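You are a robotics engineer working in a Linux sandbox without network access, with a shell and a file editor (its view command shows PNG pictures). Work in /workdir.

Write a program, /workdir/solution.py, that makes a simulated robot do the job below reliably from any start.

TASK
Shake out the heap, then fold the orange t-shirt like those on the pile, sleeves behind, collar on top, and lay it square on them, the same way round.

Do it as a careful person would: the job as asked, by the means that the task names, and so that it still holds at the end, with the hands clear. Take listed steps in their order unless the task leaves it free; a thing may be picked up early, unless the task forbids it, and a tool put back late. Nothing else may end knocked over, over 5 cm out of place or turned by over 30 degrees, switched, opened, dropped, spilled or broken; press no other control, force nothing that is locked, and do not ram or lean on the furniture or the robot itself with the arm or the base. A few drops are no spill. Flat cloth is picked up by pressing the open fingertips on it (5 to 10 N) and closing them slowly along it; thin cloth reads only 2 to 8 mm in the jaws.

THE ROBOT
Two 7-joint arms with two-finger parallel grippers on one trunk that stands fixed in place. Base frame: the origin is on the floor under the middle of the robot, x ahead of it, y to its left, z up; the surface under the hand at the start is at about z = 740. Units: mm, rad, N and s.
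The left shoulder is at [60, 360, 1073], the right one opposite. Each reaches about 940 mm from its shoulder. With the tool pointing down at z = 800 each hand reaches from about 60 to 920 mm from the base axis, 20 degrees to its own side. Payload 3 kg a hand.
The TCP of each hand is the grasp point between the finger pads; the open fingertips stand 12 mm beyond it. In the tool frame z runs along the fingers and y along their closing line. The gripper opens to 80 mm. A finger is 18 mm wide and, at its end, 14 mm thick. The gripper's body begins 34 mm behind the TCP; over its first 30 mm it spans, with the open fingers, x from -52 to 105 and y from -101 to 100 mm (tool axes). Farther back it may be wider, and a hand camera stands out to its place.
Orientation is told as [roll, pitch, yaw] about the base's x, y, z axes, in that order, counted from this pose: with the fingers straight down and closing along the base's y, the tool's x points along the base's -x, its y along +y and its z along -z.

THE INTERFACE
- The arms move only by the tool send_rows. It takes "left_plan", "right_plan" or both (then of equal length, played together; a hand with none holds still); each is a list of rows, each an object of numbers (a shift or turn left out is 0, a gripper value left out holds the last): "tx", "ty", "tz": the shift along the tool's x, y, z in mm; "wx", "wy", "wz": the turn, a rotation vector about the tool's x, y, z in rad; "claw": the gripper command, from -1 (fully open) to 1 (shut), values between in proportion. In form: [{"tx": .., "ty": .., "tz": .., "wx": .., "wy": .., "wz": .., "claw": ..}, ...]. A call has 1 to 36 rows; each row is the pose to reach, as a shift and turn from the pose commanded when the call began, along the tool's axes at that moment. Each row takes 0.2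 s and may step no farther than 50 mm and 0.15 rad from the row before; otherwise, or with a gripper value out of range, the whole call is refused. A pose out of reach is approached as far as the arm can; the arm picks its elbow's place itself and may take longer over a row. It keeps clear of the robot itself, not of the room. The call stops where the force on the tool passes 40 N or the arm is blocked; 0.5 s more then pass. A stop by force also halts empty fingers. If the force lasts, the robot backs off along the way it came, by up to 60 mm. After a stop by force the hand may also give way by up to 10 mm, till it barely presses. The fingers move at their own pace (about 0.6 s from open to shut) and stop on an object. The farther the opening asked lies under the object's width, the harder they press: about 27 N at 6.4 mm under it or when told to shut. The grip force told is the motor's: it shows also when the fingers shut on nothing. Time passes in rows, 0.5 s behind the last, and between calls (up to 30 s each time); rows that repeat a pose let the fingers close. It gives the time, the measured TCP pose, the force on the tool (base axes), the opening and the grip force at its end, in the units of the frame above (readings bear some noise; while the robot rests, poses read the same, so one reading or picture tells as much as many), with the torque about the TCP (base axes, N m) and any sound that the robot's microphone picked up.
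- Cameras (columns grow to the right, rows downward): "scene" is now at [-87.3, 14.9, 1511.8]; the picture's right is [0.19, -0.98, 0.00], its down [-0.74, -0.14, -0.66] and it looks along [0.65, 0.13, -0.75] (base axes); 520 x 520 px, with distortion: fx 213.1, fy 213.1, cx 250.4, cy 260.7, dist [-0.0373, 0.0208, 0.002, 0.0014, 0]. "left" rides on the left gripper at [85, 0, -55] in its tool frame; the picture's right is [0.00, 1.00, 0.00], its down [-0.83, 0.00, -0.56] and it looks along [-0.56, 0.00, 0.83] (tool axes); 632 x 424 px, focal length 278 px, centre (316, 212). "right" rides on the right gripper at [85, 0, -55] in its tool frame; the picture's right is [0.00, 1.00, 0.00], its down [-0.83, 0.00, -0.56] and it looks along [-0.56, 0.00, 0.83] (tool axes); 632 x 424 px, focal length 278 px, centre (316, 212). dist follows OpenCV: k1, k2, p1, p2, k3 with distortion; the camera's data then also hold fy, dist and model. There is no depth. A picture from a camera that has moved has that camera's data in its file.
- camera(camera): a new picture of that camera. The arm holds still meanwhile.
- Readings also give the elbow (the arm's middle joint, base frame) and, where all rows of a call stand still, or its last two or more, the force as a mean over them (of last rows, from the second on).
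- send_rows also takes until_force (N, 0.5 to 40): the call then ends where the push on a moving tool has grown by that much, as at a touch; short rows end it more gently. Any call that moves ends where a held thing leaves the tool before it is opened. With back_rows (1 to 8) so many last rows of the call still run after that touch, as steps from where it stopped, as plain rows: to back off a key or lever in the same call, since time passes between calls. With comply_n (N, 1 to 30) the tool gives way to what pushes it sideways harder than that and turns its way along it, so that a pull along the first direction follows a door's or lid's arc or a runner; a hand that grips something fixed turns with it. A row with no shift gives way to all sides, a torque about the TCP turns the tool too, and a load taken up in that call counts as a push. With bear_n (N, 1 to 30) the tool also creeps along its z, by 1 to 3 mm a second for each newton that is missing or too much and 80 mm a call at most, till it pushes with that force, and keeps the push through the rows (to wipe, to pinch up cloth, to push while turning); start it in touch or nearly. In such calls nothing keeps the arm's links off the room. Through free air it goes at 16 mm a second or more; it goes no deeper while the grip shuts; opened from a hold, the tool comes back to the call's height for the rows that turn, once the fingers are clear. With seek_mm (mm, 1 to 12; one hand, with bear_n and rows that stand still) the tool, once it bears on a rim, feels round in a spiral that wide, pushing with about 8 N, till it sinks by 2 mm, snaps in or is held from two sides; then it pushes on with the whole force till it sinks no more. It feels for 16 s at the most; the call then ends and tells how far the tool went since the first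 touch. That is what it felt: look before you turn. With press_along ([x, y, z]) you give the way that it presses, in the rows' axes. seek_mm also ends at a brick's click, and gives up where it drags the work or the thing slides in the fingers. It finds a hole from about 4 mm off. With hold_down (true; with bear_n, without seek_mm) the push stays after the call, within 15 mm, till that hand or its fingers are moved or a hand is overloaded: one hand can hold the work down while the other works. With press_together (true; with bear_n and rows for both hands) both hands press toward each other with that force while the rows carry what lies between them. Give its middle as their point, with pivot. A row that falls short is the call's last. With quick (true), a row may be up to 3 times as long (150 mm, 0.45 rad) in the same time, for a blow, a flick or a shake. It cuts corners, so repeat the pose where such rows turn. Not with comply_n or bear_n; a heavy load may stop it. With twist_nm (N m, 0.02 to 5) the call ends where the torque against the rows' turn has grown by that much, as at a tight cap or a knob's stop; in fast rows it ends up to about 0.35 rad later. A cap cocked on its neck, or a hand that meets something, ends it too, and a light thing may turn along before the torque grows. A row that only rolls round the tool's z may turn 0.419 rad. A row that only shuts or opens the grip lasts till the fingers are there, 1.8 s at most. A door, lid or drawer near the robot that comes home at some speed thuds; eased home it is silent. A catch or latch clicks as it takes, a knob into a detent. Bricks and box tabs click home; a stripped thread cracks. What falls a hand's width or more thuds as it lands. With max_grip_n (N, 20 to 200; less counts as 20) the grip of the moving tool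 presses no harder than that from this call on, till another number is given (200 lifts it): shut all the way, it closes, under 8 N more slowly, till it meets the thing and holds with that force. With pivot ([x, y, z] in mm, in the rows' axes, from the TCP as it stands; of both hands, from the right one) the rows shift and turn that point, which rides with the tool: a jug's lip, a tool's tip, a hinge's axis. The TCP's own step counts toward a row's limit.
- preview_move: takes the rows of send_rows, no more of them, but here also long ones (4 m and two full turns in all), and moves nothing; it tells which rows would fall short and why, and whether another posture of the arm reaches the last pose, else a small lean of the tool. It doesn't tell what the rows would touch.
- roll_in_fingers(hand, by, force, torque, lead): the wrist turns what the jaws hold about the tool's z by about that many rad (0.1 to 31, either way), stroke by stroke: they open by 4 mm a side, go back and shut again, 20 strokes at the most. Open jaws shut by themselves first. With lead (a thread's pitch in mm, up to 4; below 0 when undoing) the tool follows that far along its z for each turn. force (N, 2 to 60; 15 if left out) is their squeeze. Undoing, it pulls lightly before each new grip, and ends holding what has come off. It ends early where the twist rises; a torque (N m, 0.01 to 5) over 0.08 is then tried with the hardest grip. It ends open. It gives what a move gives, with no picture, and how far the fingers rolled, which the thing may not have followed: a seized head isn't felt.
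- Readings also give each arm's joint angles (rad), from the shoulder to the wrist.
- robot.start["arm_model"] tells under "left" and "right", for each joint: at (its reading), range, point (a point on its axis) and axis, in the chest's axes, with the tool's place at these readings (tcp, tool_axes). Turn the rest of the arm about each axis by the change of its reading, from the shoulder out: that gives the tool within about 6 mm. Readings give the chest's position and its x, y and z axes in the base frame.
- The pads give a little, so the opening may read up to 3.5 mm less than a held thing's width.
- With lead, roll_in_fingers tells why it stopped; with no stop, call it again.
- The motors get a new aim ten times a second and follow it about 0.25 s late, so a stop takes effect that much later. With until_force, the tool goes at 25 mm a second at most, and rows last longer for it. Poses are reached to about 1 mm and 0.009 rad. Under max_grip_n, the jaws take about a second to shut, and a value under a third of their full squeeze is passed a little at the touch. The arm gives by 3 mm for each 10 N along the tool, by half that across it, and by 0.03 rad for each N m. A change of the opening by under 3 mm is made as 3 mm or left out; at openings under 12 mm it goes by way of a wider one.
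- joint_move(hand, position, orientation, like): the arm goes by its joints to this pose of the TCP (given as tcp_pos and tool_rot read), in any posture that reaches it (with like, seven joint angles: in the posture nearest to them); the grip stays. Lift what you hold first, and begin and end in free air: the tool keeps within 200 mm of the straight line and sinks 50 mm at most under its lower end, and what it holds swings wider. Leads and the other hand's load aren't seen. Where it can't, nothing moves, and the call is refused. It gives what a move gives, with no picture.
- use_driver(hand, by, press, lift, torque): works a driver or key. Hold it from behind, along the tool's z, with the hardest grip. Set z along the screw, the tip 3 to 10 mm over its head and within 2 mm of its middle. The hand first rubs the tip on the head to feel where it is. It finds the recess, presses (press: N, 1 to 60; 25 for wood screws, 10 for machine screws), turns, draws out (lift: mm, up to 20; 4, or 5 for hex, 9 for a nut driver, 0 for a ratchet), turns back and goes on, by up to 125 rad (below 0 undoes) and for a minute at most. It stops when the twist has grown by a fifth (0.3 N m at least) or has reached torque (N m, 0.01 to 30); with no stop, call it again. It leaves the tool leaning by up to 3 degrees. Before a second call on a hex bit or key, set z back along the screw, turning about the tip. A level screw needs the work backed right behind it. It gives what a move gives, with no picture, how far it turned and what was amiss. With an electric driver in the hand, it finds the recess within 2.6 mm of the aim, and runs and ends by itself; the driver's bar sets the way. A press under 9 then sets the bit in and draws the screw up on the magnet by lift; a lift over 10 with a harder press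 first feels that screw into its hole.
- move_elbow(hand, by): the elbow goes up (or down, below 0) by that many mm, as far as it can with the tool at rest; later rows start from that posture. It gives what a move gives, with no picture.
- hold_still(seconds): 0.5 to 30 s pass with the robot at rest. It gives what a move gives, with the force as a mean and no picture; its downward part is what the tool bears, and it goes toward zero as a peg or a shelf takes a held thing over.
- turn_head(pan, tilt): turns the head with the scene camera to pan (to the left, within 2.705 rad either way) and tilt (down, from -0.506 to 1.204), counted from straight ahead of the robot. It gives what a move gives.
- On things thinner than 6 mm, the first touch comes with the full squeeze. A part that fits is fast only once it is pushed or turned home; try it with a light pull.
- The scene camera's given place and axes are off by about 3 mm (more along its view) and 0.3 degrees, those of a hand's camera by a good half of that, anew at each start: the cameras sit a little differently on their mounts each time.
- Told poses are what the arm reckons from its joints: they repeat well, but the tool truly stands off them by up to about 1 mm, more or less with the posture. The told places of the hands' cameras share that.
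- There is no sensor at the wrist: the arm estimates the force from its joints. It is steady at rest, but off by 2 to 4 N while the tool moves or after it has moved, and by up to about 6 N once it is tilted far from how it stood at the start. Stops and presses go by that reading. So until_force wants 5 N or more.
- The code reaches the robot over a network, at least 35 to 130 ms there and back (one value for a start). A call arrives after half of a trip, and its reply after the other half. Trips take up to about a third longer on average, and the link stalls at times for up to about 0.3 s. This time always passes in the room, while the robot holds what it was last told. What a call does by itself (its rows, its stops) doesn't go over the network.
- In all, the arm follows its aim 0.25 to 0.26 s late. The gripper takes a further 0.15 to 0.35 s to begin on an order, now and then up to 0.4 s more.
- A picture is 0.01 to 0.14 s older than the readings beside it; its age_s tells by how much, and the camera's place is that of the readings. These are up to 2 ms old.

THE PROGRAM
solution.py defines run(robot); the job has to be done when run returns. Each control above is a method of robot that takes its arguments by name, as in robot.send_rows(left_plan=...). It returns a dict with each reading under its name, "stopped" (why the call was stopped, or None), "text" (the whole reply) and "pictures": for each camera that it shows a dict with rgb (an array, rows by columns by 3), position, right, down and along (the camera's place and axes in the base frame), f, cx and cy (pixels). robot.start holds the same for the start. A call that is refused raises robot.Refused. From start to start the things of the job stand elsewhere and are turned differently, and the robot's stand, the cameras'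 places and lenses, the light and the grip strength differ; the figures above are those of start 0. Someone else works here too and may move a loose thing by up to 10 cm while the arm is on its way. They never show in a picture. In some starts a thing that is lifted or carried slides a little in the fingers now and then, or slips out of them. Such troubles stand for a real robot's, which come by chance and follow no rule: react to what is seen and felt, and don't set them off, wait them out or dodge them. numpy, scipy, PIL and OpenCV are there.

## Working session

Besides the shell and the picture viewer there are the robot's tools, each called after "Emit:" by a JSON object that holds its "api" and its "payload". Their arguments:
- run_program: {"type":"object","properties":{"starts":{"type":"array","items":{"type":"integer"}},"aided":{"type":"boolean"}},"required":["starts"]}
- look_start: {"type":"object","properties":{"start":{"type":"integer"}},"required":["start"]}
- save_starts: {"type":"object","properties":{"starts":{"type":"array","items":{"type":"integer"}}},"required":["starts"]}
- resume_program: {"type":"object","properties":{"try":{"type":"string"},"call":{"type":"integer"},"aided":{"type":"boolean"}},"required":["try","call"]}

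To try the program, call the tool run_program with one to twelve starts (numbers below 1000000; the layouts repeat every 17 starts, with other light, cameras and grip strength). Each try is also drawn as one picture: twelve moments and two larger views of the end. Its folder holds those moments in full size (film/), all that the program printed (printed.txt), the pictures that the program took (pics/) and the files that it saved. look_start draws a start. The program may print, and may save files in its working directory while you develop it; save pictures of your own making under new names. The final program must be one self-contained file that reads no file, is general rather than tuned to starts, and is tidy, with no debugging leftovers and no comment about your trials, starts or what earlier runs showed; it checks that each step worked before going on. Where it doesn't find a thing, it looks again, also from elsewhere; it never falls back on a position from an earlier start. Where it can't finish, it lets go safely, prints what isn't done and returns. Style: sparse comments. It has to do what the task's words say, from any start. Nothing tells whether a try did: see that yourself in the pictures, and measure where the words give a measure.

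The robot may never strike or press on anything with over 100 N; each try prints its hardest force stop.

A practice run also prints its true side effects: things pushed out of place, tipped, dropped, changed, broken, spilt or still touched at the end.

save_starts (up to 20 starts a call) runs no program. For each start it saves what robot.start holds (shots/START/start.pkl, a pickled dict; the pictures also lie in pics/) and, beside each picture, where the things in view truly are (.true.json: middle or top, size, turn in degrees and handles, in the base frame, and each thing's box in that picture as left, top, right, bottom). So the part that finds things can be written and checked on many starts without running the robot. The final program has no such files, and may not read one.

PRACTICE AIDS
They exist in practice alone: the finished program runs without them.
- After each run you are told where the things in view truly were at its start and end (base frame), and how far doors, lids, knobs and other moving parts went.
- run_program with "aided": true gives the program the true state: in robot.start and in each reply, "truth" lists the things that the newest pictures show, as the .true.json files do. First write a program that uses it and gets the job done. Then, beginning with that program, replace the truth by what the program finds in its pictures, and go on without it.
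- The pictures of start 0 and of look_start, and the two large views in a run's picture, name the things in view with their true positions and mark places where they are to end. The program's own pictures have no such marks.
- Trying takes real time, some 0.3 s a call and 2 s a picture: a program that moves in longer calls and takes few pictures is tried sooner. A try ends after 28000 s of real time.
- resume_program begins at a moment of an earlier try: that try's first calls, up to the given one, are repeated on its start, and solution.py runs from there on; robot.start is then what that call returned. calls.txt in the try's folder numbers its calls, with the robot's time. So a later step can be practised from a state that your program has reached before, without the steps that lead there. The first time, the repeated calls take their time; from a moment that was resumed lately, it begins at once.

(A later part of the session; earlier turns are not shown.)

```bash
cd /workdir; cat mk.sh; ls; ls src dev; cat src/a_head.py src/b_vision.py
```

```text
#!/bin/bash
cd /workdir; cat src/a_head.py src/b_vision.py src/c_arms.py src/d_plan.py src/e_job.py > final.py
cat final.py src/z_dbg.py "$@" > solution.py; python3 -m py_compile solution.py && python3 -m pyflakes final.py 2>/dev/null; wc -l final.py
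__pycache__
dev
final.py
mk.sh
pics
runs
shots
solution.py
src
start0
v
dev:
base.py
carry.sh
crop.py
dbg.py
e1.py
e10.py
e11.py
e12.py
e13.py
e14.py
e15.py
e16.py
e2.py
e3.py
e4.py
e5.py
e6.py
e7.py
e8.py
e9.py
mont.py
t1.py
t2.py
t3.py
t4.py
tv.py

src:
a_head.py
b_vision.py
c_arms.py
d_plan.py
e_job.py
z_dbg.py
"""Shake out a heaped T-shirt, fold it like those on the pile and lay it on them."""
import itertools
import math
from typing import NamedTuple

import cv2
import numpy as np
from scipy import ndimage
from scipy.spatial.transform import Rotation

HANDS = ("left", "right")
SIDE = {"left": 1, "right": -1}
TABLE = 740.0
QUARTER = math.pi / 2

# The garment lying flat: width of the body, and length from the hem to the collar's tips.
BODY, LENGTH = 320.0, 430.0


class Setback(Exception):
    """A step did not work; the job can go on from a new look."""


def unit(angle):
    return np.array([math.cos(angle), math.sin(angle)])


def heading(v):
    return math.atan2(v[1], v[0])


def wrap(angle, period=2 * math.pi):
    return (angle + period / 2) % period - period / 2


class Frame(NamedTuple):
    """Axes on the table: u runs along the angle, v to its left."""
    origin: np.ndarray
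    angle: float

    @property
    def axes(self):
        return np.array([unit(self.angle), unit(self.angle + QUARTER)])

    def at(self, u, v=0.0):
        return self.origin + np.stack(np.broadcast_arrays(u, v), -1) @ self.axes

    def local(self, points):
        return (points - self.origin) @ self.axes.T


# ---------------------------------------------------------------- seeing

CELL = 2.0
CORNER = np.array([150.0, -650.0])
GRID = CORNER + CELL * np.stack(np.mgrid[:550, :800], -1)
ORANGE = np.array([0.56, -0.5])  # log(red / green), log(blue / green)


def sample(layer, points):
    index = np.rint((np.asarray(points) - CORNER) / CELL).astype(int)
    return layer[np.clip(index[..., 0], 0, layer.shape[0] - 1), np.clip(index[..., 1], 0, layer.shape[1] - 1)]


def disc(radius):
    size = 2 * round(radius / CELL) + 1
    return cv2.getStructuringElement(cv2.MORPH_ELLIPSE, (size, size))


def morph(mask, operation, radius):
    return cv2.morphologyEx(mask.astype(np.uint8), operation, disc(radius)) > 0


def blobs(mask, least_area):
    labels, count = ndimage.label(mask)
    areas = np.bincount(labels.ravel(), minlength=count + 1)[1:] * CELL ** 2
    return [labels == k + 1 for k in np.argsort(-areas) if areas[k] >= least_area]


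def hull_mask(points):
    cells = np.rint((points - CORNER) / CELL).astype(np.int32)[:, ::-1]
    return cv2.fillConvexPoly(np.zeros(GRID.shape[:2], np.uint8), cv2.convexHull(cells.copy()), 1) > 0


def distance_from(mask):
    """Distance from a region, negative inside it."""
    outside, inside = (cv2.distanceTransform(m.astype(np.uint8), cv2.DIST_L2, 5) for m in (~mask, mask))
    return CELL * (outside - inside)


def is_orange(tint):
    red, blue = tint[..., 0], tint[..., 1]
    return (red > 0.39) & (blue < -0.2) & (blue > -0.3 - 1.1 * red)


def colours(picture):
    """Per pixel: the tint, with the camera's colour cast taken out, and the brightness of blue."""
    rgb = cv2.GaussianBlur(picture["rgb"].astype(np.float32), (0, 0), 0.8)
    level = np.log(rgb + 3)
    tint = level[..., [0, 2]] - level[..., [1]]
    cloth = is_orange(tint)
    if cloth.sum() > 500:
        tint -= np.clip(np.median(tint[cloth], 0) - ORANGE, -0.13, 0.13)
    return np.dstack([tint, rgb[..., 2]])


def newly_covered(before, after):
    """The pixels of a fixed camera that showed bare table and now show cloth."""
    old = colours(before)
    bare = old[..., 0] - old[..., 1] < -0.22
    return int(ndimage.binary_opening(bare & is_orange(colours(after)), np.ones((2, 2))).sum())


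class View:
    """A hand camera's picture, seen from above on a level plane at height z."""

    def __init__(self, picture, z):
        self.picture, self.z = picture, z
        self.eye = np.asarray(picture["position"], float)
        rays = np.dstack([GRID, np.full(GRID.shape[:2], z)]) - self.eye
        depth = np.maximum(rays @ picture["along"], 1e-3)
        a, b = rays @ picture["right"] / depth, rays @ picture["down"] / depth
        column, row = picture["cx"] + picture["f"] * a, picture["cy"] + picture["f"] * b
        rows, columns = picture["rgb"].shape[:2]
        fingers = (b > 0.25) & (np.abs(a) > 0.32) & (np.abs(a) < 0.32 + 1.2 * b)
        self.seen = (column > 1) & (column < columns - 2) & (row > 1) & (row < rows - 2) & ~fingers
        layers = cv2.remap(colours(picture), column.astype(np.float32), row.astype(np.float32), cv2.INTER_LINEAR)
        self.tint, self.blue = layers[..., :2], layers[..., 2]
        self.warmth = self.tint[..., 0] - self.tint[..., 1]
        sure = morph(self.seen & is_orange(self.tint), cv2.MORPH_OPEN, 2)
        self.cloth = sure | (morph(sure, cv2.MORPH_DILATE, 4) & self.seen & (self.warmth > 0.35))
        self.filled = ndimage.binary_fill_holes(self.cloth)

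    def cast(self, points, z):
        """Where points at height z appear on this view's plane."""
        return self.eye[:2] + (points - self.eye[:2]) * (self.eye[2] - self.z) / (self.eye[2] - z)

    def pale(self):
        if not self.cloth.any():
            return self.cloth
        return self.seen & (self.blue > 2.0 * np.median(self.blue[self.cloth])) & (self.warmth > -0.2) & ~self.cloth

    def motifs(self):
        """Frames of the pale prints that lie wholly on orange cloth; u is across the print's longer side."""
        found = []
        for blob in blobs(morph(self.pale() & self.filled, cv2.MORPH_CLOSE, 8), 3000):
            points = GRID[blob]
            spread, axes = np.linalg.eigh(np.cov(points.T))
            if spread[1] < 50 ** 2 and 1.3 < spread[1] / spread[0] < 5:
                found.append(Frame(points.mean(0), heading(axes[:, 0])))
        return found

    def table(self, probe):
        """The connected surface that has the colour prevailing in the probe region."""
        bare = self.seen & ~self.filled
        if not (bare & probe).any():
            return np.zeros_like(bare)
        usual = np.median(self.tint[bare & probe], 0)
        alike = np.linalg.norm(cv2.GaussianBlur(self.tint.copy(), (0, 0), 1.5) - usual, axis=-1) < 0.19
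        return morph(bare & alike, cv2.MORPH_OPEN, 6)


def nearest(frames, point, limit):
    close = [frame for frame in frames if np.linalg.norm(frame.origin - point) < limit]
    return min(close, key=lambda frame: np.linalg.norm(frame.origin - point), default=None)


def extents(points, stations, half=5.0):
    """Least and greatest v of local points in bands around the stations on u; nan where there are none."""
    out = np.full((len(stations), 2), np.nan)
    for k, u in enumerate(stations):
        band = points[np.abs(points[:, 0] - u) <= half, 1]
        if len(band) > 2:
            out[k] = band.min() - CELL / 2, band.max() + CELL / 2
    return out[:, 0], out[:, 1]


class Pile(NamedTuple):
    """The stack of folded shirts; the frame is at its middle and u points to the collar."""
    frame: Frame
    width: float
    length: float
    top: float
    motif: float

    def corners(self, margin=0.0):
        u, v = self.length / 2 + margin, self.width / 2 + margin
        return self.frame.at(np.array([u, u, -u, -u]), np.array([v, -v, -v, v]))

    def silhouette(self, view, margin):
        return hull_mask(np.vstack([view.cast(self.corners(margin), z) for z in (TABLE, self.top)]))

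    def moved_to(self, motif):
        angle = self.frame.angle + wrap(motif.angle - self.frame.angle, math.pi)
        return self._replace(frame=Frame(motif.origin - self.motif * unit(angle), angle))


def folded_shirt(picture, motif, top):
    """The folded shirt round a print, from a picture taken above it; None if there is no such shape."""
    rim = View(picture, top - 16)
    blob = next((b for b in blobs(rim.filled, 15000) if sample(b, motif.origin)), None)
    if blob is None:
        return None
    steps = np.arange(0.0, 220.0)

    def reach(u, v, du, dv):
        inside = sample(blob, motif.at(np.asarray(u)[..., None] + du * steps, np.asarray(v)[..., None] + dv * steps))
        return np.where(inside.all(-1), steps[-1], inside.argmin(-1))

    lanes = np.linspace(-60, 60, 13)
    ahead, behind = reach(0.0, lanes, 1, 0), reach(0.0, lanes, -1, 0)
    if np.median(behind) > np.median(ahead):
        return folded_shirt(picture, motif._replace(angle=wrap(motif.angle + math.pi)), top)
    front, back = np.percentile(ahead, 85) + 4, np.median(behind)
    left, right = (np.percentile(reach(np.linspace(-40, 100, 15), 0.0, 0, s), 40) for s in (1, -1))
    width, length = min(left + right, 2 * min(left, right) + 10) + 4, front + back
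    if not (0.45 * BODY < width < 0.75 * BODY and 0.4 * LENGTH < length < 0.65 * LENGTH):
        return None
    return Pile(Frame(motif.at((front - back) / 2), motif.angle), width, length, top, (back - front) / 2)


def height_by_parallax(first, second):
    """The height of a point, from (view, place on its plane) in two views."""
    (a, p), (b, q) = first, second
    slope_a, slope_b = (p - a.eye[:2]) / (a.z - a.eye[2]), (q - b.eye[:2]) / (b.z - b.eye[2])
    gap = (p - slope_a * a.z) - (q - slope_b * b.z)
    return float(-gap @ (slope_a - slope_b) / np.sum((slope_a - slope_b) ** 2))


class Shape:
    """The outline of the loose shirt."""

    def __init__(self, mask, view):
        self.mask = mask
        self.points = GRID[mask]
        self.centre = self.points.mean(0)
        self.printed = (view.pale() & mask).sum() * CELL ** 2 > 1200
        hull = cv2.convexHull(self.points.astype(np.float32))
        self.tips = cv2.approxPolyDP(hull, 5, True)[:, 0].astype(float)

    def inset(self, tip, depth):
        """The point about that deep in the cloth behind a tip."""
        near = self.points[np.linalg.norm(self.points - tip, axis=1) < 1.6 * depth].mean(0)
        return tip + depth * (near - tip) / np.linalg.norm(near - tip)

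    def hems(self):
        """Straight edges of the body's width between square corners, as (flaw, frame, width), the best first.

        The frame is at the edge's middle and u points out of the cloth.
        """
        found = []
        for right, left in itertools.permutations(self.tips, 2):
            width = np.linalg.norm(left - right)
            if not 0.82 * BODY < width < 1.08 * BODY:
                continue
            frame = Frame((left + right) / 2, heading(left - right) - QUARTER)
            local = frame.local(self.points)
            _, edge = extents(local[:, ::-1], np.linspace(-0.45, 0.45, 10) * width)
            low, high = extents(local, [-25, -50, -75])
            flaws = np.r_[edge, 0.5 * (high - width / 2), 0.5 * (low + width / 2)]
            if np.all(np.abs(flaws) < 20):
                found.append((np.abs(flaws).mean() + 0.1 * abs(width - BODY), frame, width))
        return sorted(found, key=lambda hem: hem[0])

    def sides(self, frame, stations):
        """How far the cloth reaches to the left (key 1) and to the right (key -1) of the frame's u axis."""
        low, high = extents(frame.local(self.points), stations)
        return {1: high, -1: -low}

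    def ends(self, frame):
        """Least and greatest u near the frame's axis."""
        low, high = extents(frame.local(self.points)[:, ::-1], np.linspace(-65, 65, 11))
        if np.isnan(high).sum() > 5:
            raise Setback("the shirt is not where it was left")
        return np.nanpercentile(low, 15), np.nanmedian(high)

    def aligned(self, frame, depth, side=0, half=0.0):
        """The frame, set on the end that u points to and on the middle line of the cloth behind it.

        With a side, that line is taken to run half a width from this side's edge.
        """
        stations = np.linspace(-25, -depth, 12)
        frame = Frame(frame.at(0.0, frame.local(self.centre)[1]), frame.angle)
        for _ in range(3):
            frame = Frame(frame.at(self.ends(frame)[1]), frame.angle)
            reach = self.sides(frame, stations)
            line = side * (reach[side] - half) if side else (reach[1] - reach[-1]) / 2
            good = np.isfinite(line)
            if good.sum() < 7:
                raise Setback("the shirt has lost its shape")
            slope, offset = np.polyfit(stations[good], line[good], 1)
            frame = Frame(frame.at(0.0, offset), frame.angle + math.atan(slope))
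        return frame
```

```bash
cd /workdir; cat src/c_arms.py src/d_plan.py
```

```text
# ---------------------------------------------------------------- moving

DOWN = np.diag([-1.0, 1.0, -1.0])
SHOULDER = {"left": np.array([60.0, 360.0, 1073.0]), "right": np.array([60.0, -360.0, 1073.0])}
SPAN = 712.0
CAMERA = np.array([85.0, 0.0, -55.0])
CAMERA_TILT = 0.594
TOUCH = TABLE + 15


def pose(point, z, yaw=0.0, pitch=0.0):
    """A pose is x, y, z, yaw, pitch, roll. Pitch leans the hand without tilting the fingers' closing line."""
    return np.array([point[0], point[1], z, yaw, pitch, 0.0])


def placed(old, point=None, z=None):
    return np.r_[old[:2] if point is None else point, old[2] if z is None else z, old[3:]]


def rotation(p):
    return Rotation.from_euler("xyz", p[[5, 4, 3]]).as_matrix() @ DOWN


def spare_reach(hand, p):
    fingers = rotation(p)[:, 2]
    wrist = p[:3] - 207 * fingers - SHOULDER[hand]
    along = wrist @ fingers
    return SPAN - math.hypot(math.sqrt(wrist @ wrist - along ** 2) - 88, along)


def leaned(hand, p):
    """The pose, leaned towards the shoulder as far as it takes to reach it."""
    home = unit(heading(SHOULDER[hand][:2] - p[:2]) - p[3])
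    for lean in np.arange(0, 0.55, 0.03):
        tried = p + lean * np.array([0, 0, 0, 0, home[0], -home[1]])
        if spare_reach(hand, tried) >= (0 if lean == 0 else 6):
            break
    return tried


REST = {"left": pose((480, 300), 1060), "right": pose((440, -340), 1080)}


class Arms:
    """Moves by ways: for each hand a list of poses, all lists of one length."""

    def __init__(self, robot):
        self.robot, self.now = robot, dict(robot.start)

    def call(self, control, **arguments):
        try:
            reply = getattr(self.robot, control)(**arguments)
        except self.robot.Refused as refusal:
            raise Setback(f"{control} was refused: {refusal}") from None
        self.now.update(reply)
        return reply

    def pose(self, hand):
        return np.r_[self.now[hand + "_tcp_pos"], self.now[hand + "_tool_rot"][::-1]]

    def width(self, hand):
        return self.now[hand + "_width"]

    def holds(self, hand):
        return 0.8 < self.width(hand) < 14

    def picture(self, hand):
        return self.call("camera", camera=hand)["pictures"][hand]

    def plans(self, tracks, openings=None):
        plans = {}
        for hand, track in tracks.items():
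            here = self.pose(hand)
            axes = rotation(here)
            rows = plans[hand + "_plan"] = []
            for k, p in enumerate(track):
                values = np.r_[(p[:3] - here[:3]) @ axes, Rotation.from_matrix(axes.T @ rotation(p)).as_rotvec()]
                rows.append(dict(zip(("tx", "ty", "tz", "wx", "wy", "wz"), map(float, values))))
                if openings is not None:
                    rows[-1]["claw"] = float(1 - openings[k] / 40)
        return plans

    def tracks(self, ways, step, turn):
        tracks = {hand: [self.pose(hand)] for hand in ways}
        for goals in zip(*ways.values()):
            legs = {hand: (tracks[hand][-1], leaned(hand, goal)) for hand, goal in zip(ways, goals)}
            count = max(max(np.linalg.norm((b - a)[:3]) / step, np.linalg.norm((b - a)[3:]) / turn)
                        for a, b in legs.values())
            for hand, (a, b) in legs.items():
                tracks[hand] += list(np.linspace(a, b, max(1, math.ceil(count)) + 1)[1:])
        return {hand: track[1:] for hand, track in tracks.items()}

    def fits(self, ways):
        rows = self.plans({hand: [leaned(hand, p) for p in way] for hand, way in ways.items()})
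        try:
            return "fall short" not in self.robot.preview_move(**rows)["text"]
        except self.robot.Refused:
            return False

    def play(self, tracks, openings=None, **options):
        return self.call("send_rows", **self.plans(tracks, openings), **options)["stopped"]

    def go(self, ways, opening=None, step=44.0, until_force=None):
        """Follow the ways; with until_force, return whether a touch ended them."""
        tracks = self.tracks(ways, step, 0.125)
        options = {"until_force": until_force} if until_force else {}
        for first in range(0, len(next(iter(tracks.values()))), 36):
            part = {hand: track[first:first + 36] for hand, track in tracks.items()}
            stopped = self.play(part, None if opening is None else [opening] * 36, **options)
            if stopped and until_force:
                return True
            if stopped:
                raise Setback(stopped)
            if any(np.linalg.norm(self.pose(hand)[:3] - track[-1][:3]) > 20 for hand, track in part.items()):
                raise Setback("a hand fell short of its goal")
        return False

    def bear(self, hands, force, opening, rows=3):
        self.play({hand: [self.pose(hand)] * rows for hand in hands}, [opening] * rows, bear_n=force)

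    def set_opening(self, hands, opening):
        self.play({hand: [self.pose(hand)] for hand in hands}, [opening])

    def raise_elbows(self):
        for hand in HANDS:
            if abs(self.now[hand + "_joint angles"][2]) > 0.3:
                self.call("move_elbow", hand=hand, by=200)


# ---------------------------------------------------------------- planning

# The underside of a hand in its tool frame: fingertips, palm, the box behind it and the camera's stalk.
UNDERSIDE = np.array([(x, s * y, z) for s in (1, -1) for x, y, z in (
    (9, 32, 12), (-9, 32, 12), (0, 0, 12), (20, 100, -34), (-20, 100, -34), (31, 65, -34), (-31, 65, -34),
    (31, 30, -34), (-52, 22, -40), (72, 25, -43), (107, 25, -43))], float)


class Grip(NamedTuple):
    """Where a hand comes down, and how it shifts while it closes so as not to drag the cloth."""
    pose: np.ndarray
    shift: np.ndarray
    cost: float

    @property
    def closed(self):
        return placed(self.pose, self.pose[:2] + self.shift)


class Room:
    """What is known of the table: its free surface, its near edge and the pile."""

    def __init__(self, hands):
        middle = np.mean(hands, 0)[:2]
        self.probe = np.all(np.abs(GRID - middle) < (130, 280), -1)
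        self.free = np.zeros(GRID.shape[:2], bool)
        self.edge = self.wall = self.pile = self.from_things = self.from_pile = None

    def note(self, view):
        surface = np.logical_or.reduce([view.table(self.probe | self.free), *blobs(view.filled, 8000)])
        seen = morph(view.seen, cv2.MORPH_ERODE, 8)
        self.free[seen] = morph(surface, cv2.MORPH_CLOSE, 10)[seen]
        if self.pile:
            self.set_pile(self.pile)

    def find_edges(self):
        top = blobs(self.free, 50000)
        if not top:
            raise Setback("no table in sight")
        lanes = top[0][:, self.probe.any(0)]
        self.edge = float(CORNER[0] + CELL * np.median(lanes.argmax(0)[lanes.any(0)]))
        self.wall = float(np.percentile(GRID[top[0]][:, 1], 99.5))

    def set_pile(self, pile):
        self.pile = pile
        self.from_pile = distance_from(hull_mask(pile.corners(4)))
        things = ~self.free & (GRID[..., 0] > self.edge + 12) & (self.from_pile > 25)
        self.from_things = distance_from(morph(things, cv2.MORPH_OPEN, 6))

    def space(self, points):
        return np.minimum(sample(self.from_things, points), sample(self.from_pile, points))

    def clearance(self, p):
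        points = p[:3] + UNDERSIDE @ rotation(p).T
        pile = np.maximum(sample(self.from_pile, points[:, :2]), 3 * (points[:, 2] - self.pile.top))
        table = np.where(UNDERSIDE[:, 2] < 0, 3 * (points[:, 2] - TABLE), np.inf)
        return min(sample(self.from_things, points[:, :2]).min(), pile.min(), table.min())

    def grips(self, hand, point, yaw, pitch=0.0, outward=(0.0, 0.0), opening=0.0, z=TOUCH, twist=1.6):
        """The ways to pinch at a point that are in reach and clear of everything, nearest to the wish first."""
        found = []
        for turn, lean in itertools.product(np.linspace(-twist, twist, 13), (0, -0.15, -0.3, -0.42, 0.15, 0.3, 0.42)):
            p = pose(point, z, yaw + turn, lean)
            spare, clearance = spare_reach(hand, p), self.clearance(p)
            if -3.0 < SIDE[hand] * p[3] < 1.9 and spare >= 0 and clearance >= 9:
                closing = unit(p[3] + QUARTER)
                cost = abs(turn) + 2.5 * abs(lean - pitch) + 0.06 * max(0, 22 - clearance) + 0.03 * max(0, 25 - spare)
                found.append(Grip(p, -(opening / 2 - 1) * (closing @ outward) * closing, cost))
        return sorted(found, key=lambda grip: grip.cost)

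    def layout(self):
        """Where to lay the shirt, hem far and collar near, with room for the hands; the frame is at the hem."""
        def patch(us, vs):
            return np.array([(u, s * v) for u in us for v in vs for s in (1, -1)], float)

        body = np.vstack([patch(range(-420, 11, 43), (0, 40, 80, 120, 155)), patch(range(-380, -259, 30), (205,))])
        hem_hands = np.vstack([patch((-60, -27, 25), (200, 255)), patch((90,), (0, 70, 150))])
        sleeve_across = np.vstack([patch((-360, -330, -300), (245, 290)), patch((-440,), (190,))])
        sleeve_along = np.vstack([patch(range(-430, -229, 40), (222,)), patch((-330,), (245,))])
        xs = np.arange(self.edge + LENGTH - 80, self.edge + LENGTH + 130, 5.0)
        hems = np.stack(np.meshgrid(xs, np.arange(-200, 330, 5.0)), -1).reshape(-1, 2)
        best = None
        for angle in (0.0, 0.1, -0.1, 0.2, -0.2):
            axes = Frame(np.zeros(2), angle)
            body_gap, hem_gap, across_gap, along_gap = (
                self.space(hems[:, None] + axes.at(*points.T)).min(1)
                for points in (body, hem_hands, sleeve_across, sleeve_along))
            gap = np.minimum.reduce([body_gap, hem_gap, np.maximum(across_gap, np.minimum(along_gap, 18))])
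            reach = np.max([np.linalg.norm(hems + axes.at(u, SIDE[hand] * v) - SHOULDER[hand][:2], axis=1)
                            for hand in HANDS for u, v in ((-27, 48), (-330, -215))], 0)
            overhang = np.maximum(0, self.edge + 20 - (hems[:, 0] - LENGTH) + 150 * abs(angle))
            score = (np.minimum(gap, 36) - 0.3 * overhang - 0.1 * np.maximum(0, reach - 770)
                     - 3 * np.maximum(0, reach - 838) - 40 * abs(angle) - 0.02 * np.abs(hems[:, 1]))
            k = score.argmax()
            if best is None or score[k] > best[0]:
                best = score[k], Frame(hems[k], angle)
        return best[1]
```

```bash
cd /workdir; cat src/e_job.py src/z_dbg.py
```

```text
# ---------------------------------------------------------------- the job

SURVEY = ((470, 320), (760, 320), (760, 50), (470, 50))
HEM_INSET = 22.0


def other(hand):
    return HANDS[1 - HANDS.index(hand)]


def by_hand(steps):
    return {hand: [step[hand] for step in steps] for hand in steps[0]}


def arc(start, target, z, points):
    """The way of a pinched edge up and over to the target."""
    travel = target - start[:2]
    return [placed(start, start[:2] + travel * (s / 2 + (1 - math.cos(math.pi * s)) / 4),
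                   start[2] + s * (z - start[2]) + 0.4 * np.linalg.norm(travel) * math.sin(math.pi * s))
            for s in np.linspace(0, 1, points + 1)[1:]]


def vantage(point, height):
    """A pose of the left hand that shows the point in the part of the picture that the fingers leave free."""
    for pitch in np.arange(0.35, -0.3, -0.05):
        p = pose(point, TABLE + height, 0.0, pitch)
        p[0] -= height * math.tan(CAMERA_TILT - pitch - 0.2)
        p[:3] -= rotation(p) @ CAMERA
        if spare_reach("left", p) > 8:
            break
    return p


class Job:
    def __init__(self, robot):
        self.arms = Arms(robot)
        self.room = Room([self.arms.pose(hand) for hand in HANDS])
        self.spot = np.mean(SURVEY, 0)
        self.shape = self.scene = None
        self.last_tips = []
        self.way_out = {}
        self.to_do = "finding the shirt and the pile"

    def do(self):
        self.survey()
        for _ in range(5):
            try:
                self.to_do = "shaking out, folding and stacking the shirt"
                frame = self.shake_out()
                self.to_do = "folding and stacking the shirt"
                frame = self.fold_sides(frame)
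                frame = self.fold_in_half(frame)
                self.to_do = "laying the shirt square on the pile"
                self.stack(frame)
                self.to_do = None
                return
            except Setback as why:
                print("starting over:", why)
                self.let_go()

    # -------- looking

    def look(self, point, height, z):
        y = np.clip(point[1], -40, self.room.wall - 160) if self.room.wall else point[1]
        self.arms.go({"left": [vantage((point[0], y), height)], "right": [REST["right"]]}, opening=80)
        self.arms.raise_elbows()
        return View(self.arms.picture("left"), z)

    def survey(self):
        views = [self.look(point, 480, TABLE + 4) for point in SURVEY]
        for view in views:
            self.room.note(view)
        self.room.find_edges()
        self.find_pile(views)

    def find_pile(self, views):
        """The pile is a print on a folded shirt that lies well above the table."""
        guess = TABLE + 35
        views = [View(view.picture, guess) for view in views]
        sightings = [(view, motif.origin) for view in views for motif in view.motifs()]
        for _, point in sightings:
            close = self.look(point, 400, guess)
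            motif = nearest(close.motifs(), point, 50)
            if motif is None:
                continue
            first = max((s for s in sightings if np.linalg.norm(s[1] - point) < 50),
                        key=lambda s: np.linalg.norm(s[0].eye - close.eye))
            if np.linalg.norm(first[0].eye[:2] - close.eye[:2]) < 120:
                aside = self.look(point - (0, 180), 400, guess)
                first = aside, (nearest(aside.motifs(), point, 50) or motif).origin
            height = height_by_parallax(first, (close, motif.origin))
            if TABLE + 20 < height < TABLE + 160 and self.measure_pile(close, motif.origin, height + 6):
                return
        raise Setback("no pile of folded shirts in sight")

    def measure_pile(self, view, near, top):
        motif = nearest(View(view.picture, top - 6).motifs(), near, 30)
        pile = motif and folded_shirt(view.picture, motif, top)
        if pile:
            self.room.set_pile(pile)
        return pile

    def pile_has_moved(self, view):
        pile = self.room.pile
        footprint = hull_mask(view.cast(pile.corners(-12), pile.top - 16)) & view.seen
        return footprint.sum() > 2000 and (~view.cloth & ~view.pale() & ~view.filled)[footprint].mean() > 0.04

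    def shirt(self, z=TABLE + 4):
        """The shirt's outline from above; it is looked at anew if it has been touched since."""
        if self.shape is None:
            for spot in (self.spot, *SURVEY):
                self.shape = self.shirt_near(spot, z)
                if self.shape:
                    break
            else:
                raise Setback("the shirt is not on the table")
            self.scene = self.arms.picture("scene")
        return self.shape

    def shirt_near(self, spot, z):
        shape = None
        for height in (520, 540, 580):
            view = self.look(spot, height, z)
            if self.pile_has_moved(view):
                self.survey()
                view = self.look(spot, height, z)
            self.room.note(view)
            found = blobs(morph(view.filled & ~self.room.pile.silhouette(view, 5), cv2.MORPH_OPEN, 6), 7000)
            if not found:
                break
            shape = Shape(found[0], view)
            self.spot = (shape.points.min(0) + shape.points.max(0)) / 2
            whole = not (morph(shape.mask, cv2.MORPH_DILATE, 10) & ~view.seen).any()
            if whole and np.linalg.norm(self.spot - spot) < 70:
                break
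            spot = self.spot
        return shape

    # -------- pinching and letting go

    def approach(self, grips, hover):
        """A hand that has to pass under the other arm comes in low, from its own side."""
        ways = {}
        for hand, grip in grips.items():
            above = placed(grip.pose, z=hover)
            via = placed(above, z=hover + 120)
            if other(hand) in grips:
                offset = (grip.pose - grips[other(hand)].pose)[:2]
                if offset[0] < -120 and SIDE[hand] * offset[1] < 150:
                    via = placed(above, above[:2] + (0, SIDE[hand] * 230 - offset[1]), hover + 50)
            ways[hand] = [via, above]
        return ways

    def choose(self, options, hover, then=lambda grips: {}):
        """The best grips, one for each hand, that the arms can take and carry on with."""
        pairs = sorted(itertools.product(*(found[:10] for found in options.values())),
                       key=lambda pair: sum(grip.cost for grip in pair))
        for pair in pairs[:60]:
            grips = dict(zip(options, pair))
            later = then(grips)
            if self.arms.fits({hand: way + [grips[hand].pose] + later.get(hand, [])
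                               for hand, way in self.approach(grips, hover).items()}):
                return grips
        raise Setback("the shirt cannot be reached where it lies")

    def rest(self):
        self.arms.go({hand: [REST[hand]] for hand in HANDS}, opening=80)
        self.arms.raise_elbows()

    def pinch(self, grips, hover, opening, force=7.0):
        arms = self.arms
        self.shape = None
        ways = self.approach(grips, hover)
        self.way_out = {hand: way[0] for hand, way in ways.items()}
        arms.go(ways, opening)
        if newly_covered(self.scene, arms.picture("scene")) > 60:
            raise Setback("something has been moved")
        arms.go({hand: [placed(grip.pose, z=grip.pose[2] + 35)] for hand, grip in grips.items()}, step=25)
        arms.go({hand: [placed(grip.pose, z=grip.pose[2] + 5)] for hand, grip in grips.items()}, until_force=force + 2)
        arms.bear(grips, force, opening)
        shares = np.linspace(0, 1, 7)[1:]
        arms.play({hand: [placed(arms.pose(hand), arms.pose(hand)[:2] + s * grip.shift) for s in shares]
                   for hand, grip in grips.items()}, opening * (1 - shares), bear_n=force)
        self.check_hold(grips)

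    def check_hold(self, hands):
        for hand in hands:
            if not self.arms.holds(hand):
                raise Setback(f"no cloth in the {hand} hand")

    def release(self, hands, opening, sweep=(0.0, 0.0)):
        arms = self.arms
        arms.set_opening(hands, opening)
        ends = {hand: placed(arms.pose(hand), arms.pose(hand)[:2] + sweep, arms.pose(hand)[2] + 3) for hand in hands}
        arms.go({hand: [end, placed(end, z=max(end[2] + 60, TABLE + 110))] for hand, end in ends.items()})
        self.withdraw()

    def withdraw(self):
        """Back to rest; a hand under the other arm leaves first, and sideways."""
        now = {hand: self.arms.pose(hand) for hand in HANDS}
        ways = self.approach({hand: Grip(p, None, 0) for hand, p in now.items()}, 0)
        self.arms.go({hand: [placed(now[hand], ways[hand][0][:2], max(now[hand][2], TABLE + 200)), REST[hand]]
                      for hand in HANDS}, opening=80)
        self.arms.raise_elbows()

    def let_go(self):
        """Put down whatever is held, and clear the hands away."""
        arms = self.arms
        self.shape = None
        holding = [hand for hand in HANDS if arms.holds(hand) and arms.pose(hand)[2] > TABLE + 200]
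        if len(holding) == 1:
            try:
                self.trail(holding[0])
            except Setback:
                pass
        arms.set_opening(HANDS, 45)
        arms.go({hand: [placed(arms.pose(hand), z=max(arms.pose(hand)[2], TABLE + 130))] for hand in HANDS})
        self.withdraw()

    def trail(self, hand):
        """Lay out on the free table what hangs from one hand."""
        arms, frame = self.arms, self.airing_place()
        here = arms.pose(hand)
        arms.go({other(hand): [REST[other(hand)]]})
        arms.go({hand: [pose(frame.at(u), TABLE + z, here[3]) for u, z in ((-150, 520), (40, 480), (-300, 50))]})
        self.spot = frame.at(-150)

    # -------- shaking out

    def airing_place(self):
        frame = self.room.layout()
        return Frame(frame.at(min(-30.0, self.room.edge + 350 - frame.origin[0])), frame.angle)

    def shake_out(self):
        for _ in range(10):
            shape = self.shirt()
            hems = shape.hems()
            try:
                if hems:
                    _, frame, width = hems[0]
                    if self.lies_ready(shape, frame):
                        return shape.aligned(frame, 230)
                    self.spread_by_hem(frame, width)
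                else:
                    self.spread_by_tips(shape)
            except Setback as why:
                print("trying again:", why)
                self.let_go()
        raise Setback("the shirt would not lie flat")

    def on_table(self, frame, stations, margin):
        return stations[np.minimum(frame.at(stations, 200)[:, 0], frame.at(stations, -200)[:, 0]) > self.room.edge + margin]

    def lies_ready(self, shape, frame):
        """Flat, face down, hem away from the robot, both sleeves out, and with room for the hands."""
        frame = shape.aligned(frame, 230)
        body = shape.sides(frame, np.linspace(-20, -230, 8))
        sleeves = shape.sides(frame, self.on_table(frame, np.linspace(-280, -340, 4), 10))
        collar = shape.ends(frame)[0]
        return (abs(wrap(frame.angle)) < 0.45 and not shape.printed
                and all(np.all(np.abs(body[s] - BODY / 2) < 11) for s in (1, -1))
                and all(len(sleeves[s]) and np.all(sleeves[s] > BODY / 2 + 10) for s in (1, -1))
                and (collar < 18 - LENGTH or frame.at(collar)[0] < self.room.edge + 12)
                and all(all(self.side_grips(shape, frame, s).values()) for s in (1, -1)))

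    def take_up(self, points, opening, hover):
        """Pinch two points, one for each hand, and hang the shirt from them high over the table."""
        arms = self.arms
        line = heading(points["left"] - points["right"]) - QUARTER
        options = {hand: self.room.grips(hand, points[hand], line - SIDE[hand] * QUARTER) for hand in HANDS}
        grips = self.choose(options, hover)
        place = self.room.layout()
        self.pinch(grips, hover, opening)
        gap = np.linalg.norm(points["left"] - points["right"])
        twist = {hand: np.clip(grips[hand].pose[3] - line + SIDE[hand] * QUARTER, -0.3, 0.3) for hand in HANDS}

        def both(frame, u, z, gap):
            return {hand: pose(frame.at(u, SIDE[hand] * gap / 2), TABLE + z,
                               frame.angle - SIDE[hand] * QUARTER + twist[hand]) for hand in HANDS}

        start = (points["left"] + points["right"]) / 2
        air = Frame(place.at(np.clip(self.room.edge + 130, 450, 600) - place.origin[0]), place.angle)
        steps = [{hand: placed(arms.pose(hand), z=TABLE + 70) for hand in HANDS}]
        steps += [both(Frame(start + s * (air.origin - start), line + t * (air.angle - line)), 0, z, gap)
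                  for s, t, z in ((0.3, 0.5, 190), (0.7, 1, 320), (1, 1, 515))]
        arms.go(by_hand(steps))
        self.check_hold(HANDS)
        return both, air, gap

    def stretch(self, both, air, widest):
        arms = self.arms
        taut = arms.go(by_hand([both(air, 0, 515, widest)]), step=10, until_force=5)
        self.check_hold(HANDS)
        gap = np.linalg.norm((arms.pose("left") - arms.pose("right"))[:2]) - (26 if taut else 0)
        arms.go(by_hand([both(air, 0, 515, gap)]))
        return gap

    def shake(self, both, air, gap):
        swings = [both(air, 40 * s, 515 + 50 * s, gap) for s in (1, -1, 1, -1, 0, 0)]
        self.arms.play({hand: [leaned(hand, p) for p in way] for hand, way in by_hand(swings).items()}, quick=True)
        self.check_hold(HANDS)

    def spread_by_tips(self, shape):
        """Hang the cloth from two far-apart tips and lay it out, its free end away from the robot."""
        def worth(pair):
            again = all(any(np.linalg.norm(tip - old) < 70 for old in self.last_tips) for tip in pair)
            return np.linalg.norm(pair[0] - pair[1]) - 300 * again

        for pair in sorted(itertools.combinations(shape.tips, 2), key=worth, reverse=True):
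            right, left = sorted(pair, key=lambda tip: tip[1])
            points = {"left": shape.inset(left, 25), "right": shape.inset(right, 25)}
            if np.linalg.norm(left - right) > 190 and all(
                    p[0] > self.room.edge + 15 and self.room.grips(hand, p, -SIDE[hand] * QUARTER)
                    for hand, p in points.items()):
                break
        else:
            raise Setback("no two tips of the shirt are in reach")
        frame = self.airing_place()
        both, air, gap = self.take_up(points, 45, TABLE + 150)
        gap = self.stretch(both, air, 580)
        self.shake(both, air, gap)
        narrow = min(gap, 380)
        self.arms.go(by_hand([both(frame, 70, 360, gap), both(frame, 70, 290, gap),
                              both(frame, -190, 90, (gap + narrow) / 2), both(frame, -280, 55, narrow)]))
        self.last_tips = [self.arms.pose(hand)[:2] for hand in HANDS]
        self.spot = frame.at(-150)
        self.release(HANDS, 40)

    def spread_by_hem(self, hem, width):
        """Hang the shirt from the corners of its hem and draw it out flat, collar near and hem far."""
        right, left = sorted((hem.at(-HEM_INSET, s * (width / 2 - HEM_INSET)) for s in (1, -1)), key=lambda p: p[1])
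        frame = self.room.layout()
        both, air, gap = self.take_up({"left": left, "right": right}, 35, TABLE + 130)
        gap = self.stretch(both, air, BODY - 2 * HEM_INSET) if width < 0.93 * BODY else gap + 3
        self.shake(both, air, gap)
        self.arms.go(by_hand([both(frame, -480, 470, gap)]))
        self.arms.go(by_hand([both(frame, -450, 390, gap), both(frame, -90, 60, gap), both(frame, -18, 25, gap)]))
        self.last_tips = [self.arms.pose(hand)[:2] for hand in HANDS]
        self.spot = frame.at(-205)
        self.release(HANDS, 40)

    # -------- folding

    def side_grips(self, shape, frame, side):
        """The hem's corner goes to the hand of that side, the sleeve to the other one."""
        own = "left" if side > 0 else "right"
        sleeve = self.on_table(frame, np.arange(-330.0, -279, 10), 24)
        stations = np.array([-27, sleeve[0] if len(sleeve) else -280])
        edge = shape.sides(frame, stations)[side]
        if np.isnan(edge).any():
            raise Setback("the shirt has lost its shape")
        return {hand: self.room.grips(hand, frame.at(u, side * (v - inset)), frame.angle, pitch, side * frame.axes[1], 32)
                for hand, u, v, inset, pitch in zip((own, other(own)), stations, edge, (8, 15), (-0.15, -0.35))}

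    def fold(self, options, crease, z, points):
        """Carry the pinched edge over the crease; the crease's u axis points at that edge."""
        def ways(grips):
            return {hand: arc(grip.closed, crease.at(*(crease.local(grip.closed[:2]) * (-1, 1))), z[hand], points)
                    for hand, grip in grips.items()}

        grips = self.choose(options, TABLE + 110, ways)
        self.pinch(grips, TABLE + 110, 32)
        self.arms.go(ways(grips))
        self.release(grips, 26, -30 * crease.axes[0])

    def fold_sides(self, frame):
        half = self.room.pile.width / 2 - 2
        body = np.mean(list(self.shirt().sides(frame, np.linspace(-25, -230, 8)).values()))
        for side, guide in ((1, (230, -1, body)), (-1, (360, 1, None))):
            if guide[2] is None:
                guide = 360, 1, np.nanmean(self.shirt().sides(frame, np.linspace(-25, -360, 12))[1])
            for attempt in range(4):
                shape = self.shirt()
                frame = shape.aligned(frame, *guide)
                excess = shape.sides(frame, self.on_table(frame, np.linspace(-25, -365, 18), 10))[side] - half
                if np.all(np.abs(excess) < 16):
                    break
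                if attempt == 3 or not np.nanmax(excess) > 40 or np.nanmin(excess) < -16:
                    raise Setback("a side did not fold straight")
                options = self.side_grips(shape, frame, side)
                own = "left" if side > 0 else "right"
                if excess[0] < 30:
                    del options[own]
                elif excess[-6:].max() < 30:
                    del options[other(own)]
                try:
                    crease = Frame(frame.at(0.0, side * (half + 7)), frame.angle + side * QUARTER)
                    self.fold(options, crease, {own: TABLE + 26, other(own): TABLE + 31}, 6)
                except Setback as why:
                    print("trying again:", why)
                    self.let_go()
        return frame

    def fold_in_half(self, frame):
        """Bring the hem up behind the collar; the frame returned is at the new fold."""
        pile = self.room.pile
        for attempt in range(4):
            shape = self.shirt(TABLE + 10)
            frame = shape.aligned(frame, 150)
            collar = shape.ends(frame)[0]
            overhangs = frame.at(collar)[0] < self.room.edge + 8
            if -collar < pile.length + 22:
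                return frame
            if attempt == 3 or -collar < 320:
                break
            frame = shape.aligned(frame, 310)
            length = LENGTH if overhangs else -shape.ends(frame)[0]
            reach = shape.sides(frame, [-25])
            options = {hand: self.room.grips(hand, frame.at(-13, SIDE[hand] * max(60, reach[SIDE[hand]][0] - 22)),
                                             frame.angle - SIDE[hand] * QUARTER, -0.3, frame.axes[0], 32, twist=0.8)
                       for hand in HANDS}
            crease = Frame(frame.at(pile.length + 4 - length), frame.angle)
            try:
                self.fold(options, crease, dict.fromkeys(HANDS, TABLE + 38), 10)
                self.spot = crease.at(-pile.length / 2)
            except Setback as why:
                print("trying again:", why)
                self.let_go()
        raise Setback("the shirt did not fold in half")

    # -------- stacking

    def stack(self, frame):
        pile = self.room.pile
        if not self.measure_pile(self.look(pile.frame.origin, 400, pile.top), pile.frame.at(pile.motif), pile.top):
            self.survey()
        self.rest()
        options = self.room.grips("left", frame.at(-18), frame.angle - QUARTER, 0.0, frame.axes[0], 40, TOUCH + 4, 0.3)
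        grips = self.choose({"left": options}, TABLE + 130)
        self.pinch(grips, TABLE + 130, 40, 11)
        yaw = grips["left"].pose[3] - frame.angle
        self.arms.go({"left": [pose(frame.at(u), TABLE + z, frame.angle + yaw) for u, z in ((-48, 80), (-95, 160), (-125, 290))]})
        self.check_hold(["left"])
        self.lay_on_pile(yaw)
        self.smooth()
        print("offset", self.offset_on_pile())

    def lay_on_pile(self, yaw):
        """Draw the hanging shirt over the pile from its collar's end, which turns it face up."""
        arms = self.arms

        def over(u, z):
            pile = self.room.pile
            return pose(pile.frame.at(u), pile.top + z, pile.frame.angle + yaw)

        arms.go({"left": [over(125, 248)]})
        self.check_hold(["left"])
        pile = self.room.pile
        motif = nearest(View(arms.picture("left"), pile.top - 6).motifs(), pile.frame.at(pile.motif), 130)
        if motif and np.linalg.norm(motif.origin - pile.frame.at(pile.motif)) > 10:
            self.room.set_pile(pile.moved_to(motif))
            arms.go({"left": [over(125, 248)]})
        arms.go({"left": [over(118, 208), over(58, 153), over(-22, 78), over(-76, 26)]}, step=30)
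        self.check_hold(["left"])
        arms.set_opening(["left"], 36)
        arms.go({"left": [over(-76, 110)]})

    def smooth(self):
        """Spread the collar, and press the fold flat."""
        arms, pile = self.arms, self.room.pile

        def over(u, v, z):
            return pose(pile.frame.at(u, v), pile.top + z, pile.frame.angle)

        arms.go({"left": [over(55, 0, 100), over(55, 0, 24)]}, opening=20)
        arms.play({"left": [arms.pose("left")] * 3}, [40, 60, 80])
        way = [over(55, 0, 80)]
        for v in (-35, 35):
            arms.go({"left": way + [over(14 - pile.length / 2, v, 80), over(14 - pile.length / 2, v, 28)]})
            arms.bear(["left"], 15, 80, 7)
            way = [over(14 - pile.length / 2, v, 80)]
        arms.go({"left": way + [over(-80, 0, 200)]})

    def offset_on_pile(self):
        pile = self.room.pile
        view = self.look(pile.frame.origin, 400, pile.top + 20)
        motif = nearest(view.motifs(), pile.frame.at(pile.motif), 120)
        if motif is None:
            raise Setback("the shirt's front does not show on the pile")
        return pile.frame.local(pile.moved_to(motif).frame.origin), wrap(motif.angle - pile.frame.angle, math.pi)


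def run(robot):
    job = Job(robot)
    try:
        job.do()
    except Setback as why:
        print("giving up:", why)
    try:
        job.let_go() if job.to_do else job.rest()
    except Setback as why:
        print("the hands could not be cleared:", why)
    print(f"not done: {job.to_do}" if job.to_do else "done")


# ==== DEV ====
import time, pickle
T0 = time.time()
def _r(v): return [round(float(x)) for x in v]
def _truth(a, name='orange t-shirt'):
    tr = a.now.get('truth')
    if isinstance(tr, dict): tr = tr.get('things')
    return [t for t in tr or [] if t['name'] == name]
LOG = open('log.txt', 'w')
def log(*a):
    print(*a, file=LOG, flush=True)
_print = print
def print(*a, **k):
    _print(*a, **k); k.get('file') or log('PRINT', *a)
N = [0]
_call = Arms.call
def call(self, control, **kw):
    r = _call(self, control, **kw); N[0] += 1; n = self.now
    if control == 'camera':
        t = _truth(self)
        log(N[0], 'camera', kw['camera'], *(('own', [_r(c) for c in t[0]['own_corners']], 'neck', _r(t[0]['neck']), 'open', t[0]['lies_open'], 'top', t[0]['top_z']) if t else ()))
    else:
        log(N[0], control, {k: v for k, v in kw.items() if 'plan' not in k} or '', f"t={n['clock']} real={time.time()-T0:.0f}",
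            *(f"{h[0]}:{_r(n[h+'_tcp_pos'])} y{n[h+'_tool_rot'][2]:.2f} p{n[h+'_tool_rot'][1]:.2f} w{n[h+'_width']} Fz{n[h+'_ft_force'][2]:.0f} Ey{n[h+'_elbow'][1]:.0f}" for h in HANDS),
            r['stopped'] or '', *[t for t in r['text'].split('\n') if 'short' in t or 'heard' in t or 'ound' in t[:20]])
    return r
Arms.call = call
_fits = Arms.fits
def fits(self, ways):
    rows = self.plans({hand: [leaned(hand, p) for p in way] for hand, way in ways.items()})
    t = self.robot.preview_move(**rows)['text']
    log('   preview', {h[0]: np.round(w[2][3:5], 2).tolist() for h, w in ways.items()}, t[:200].replace('\n', ' | '))
    return 'fall short' not in t
Arms.fits = fits
def _wrap(owner, name, show=None):
    f = getattr(owner, name)
    def g(*a, **k):
        if show is None: log('>>', name)
        r = f(*a, **k)
        if show: log('==', name, show(r, *a, **k))
        return r
    setattr(owner, name, g)
for _n in 'survey shake_out spread_by_tips spread_by_hem fold_sides fold_in_half stack smooth let_go trail'.split(): _wrap(Job, _n)
_fr = lambda f: (_r(f.origin), round(f.angle, 3))
_wrap(Room, 'layout', lambda r, s: (_fr(r), 'edge', s.edge, 'wall', s.wall))
_wrap(Job, 'measure_pile', lambda r, *a: r and (_fr(r.frame), _r(r[1:])))
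_wrap(Job, 'lies_ready', lambda r, *a: r)
_wrap(Shape, 'hems', lambda r, *a: [(round(h[0], 1), _fr(h[1]), round(h[2])) for h in r[:3]])
_wrap(Shape, 'aligned', lambda r, s, *a, **k: (_fr(r), 'ends', _r(s.ends(r)), {q: np.nan_to_num(v).round().astype(int).tolist() for q, v in s.sides(r, np.linspace(-25, -405, 20)).items()}))
_wrap(Job, 'choose', lambda r, s, *a: {h: (_r(g.pose[:2]), np.round(g.pose[3:5], 2).tolist(), round(float(s.room.clearance(g.pose)))) for h, g in r.items()})
_nc = newly_covered
def newly_covered(a, b):
    r = _nc(a, b); log('== newly_covered', r); return r
```

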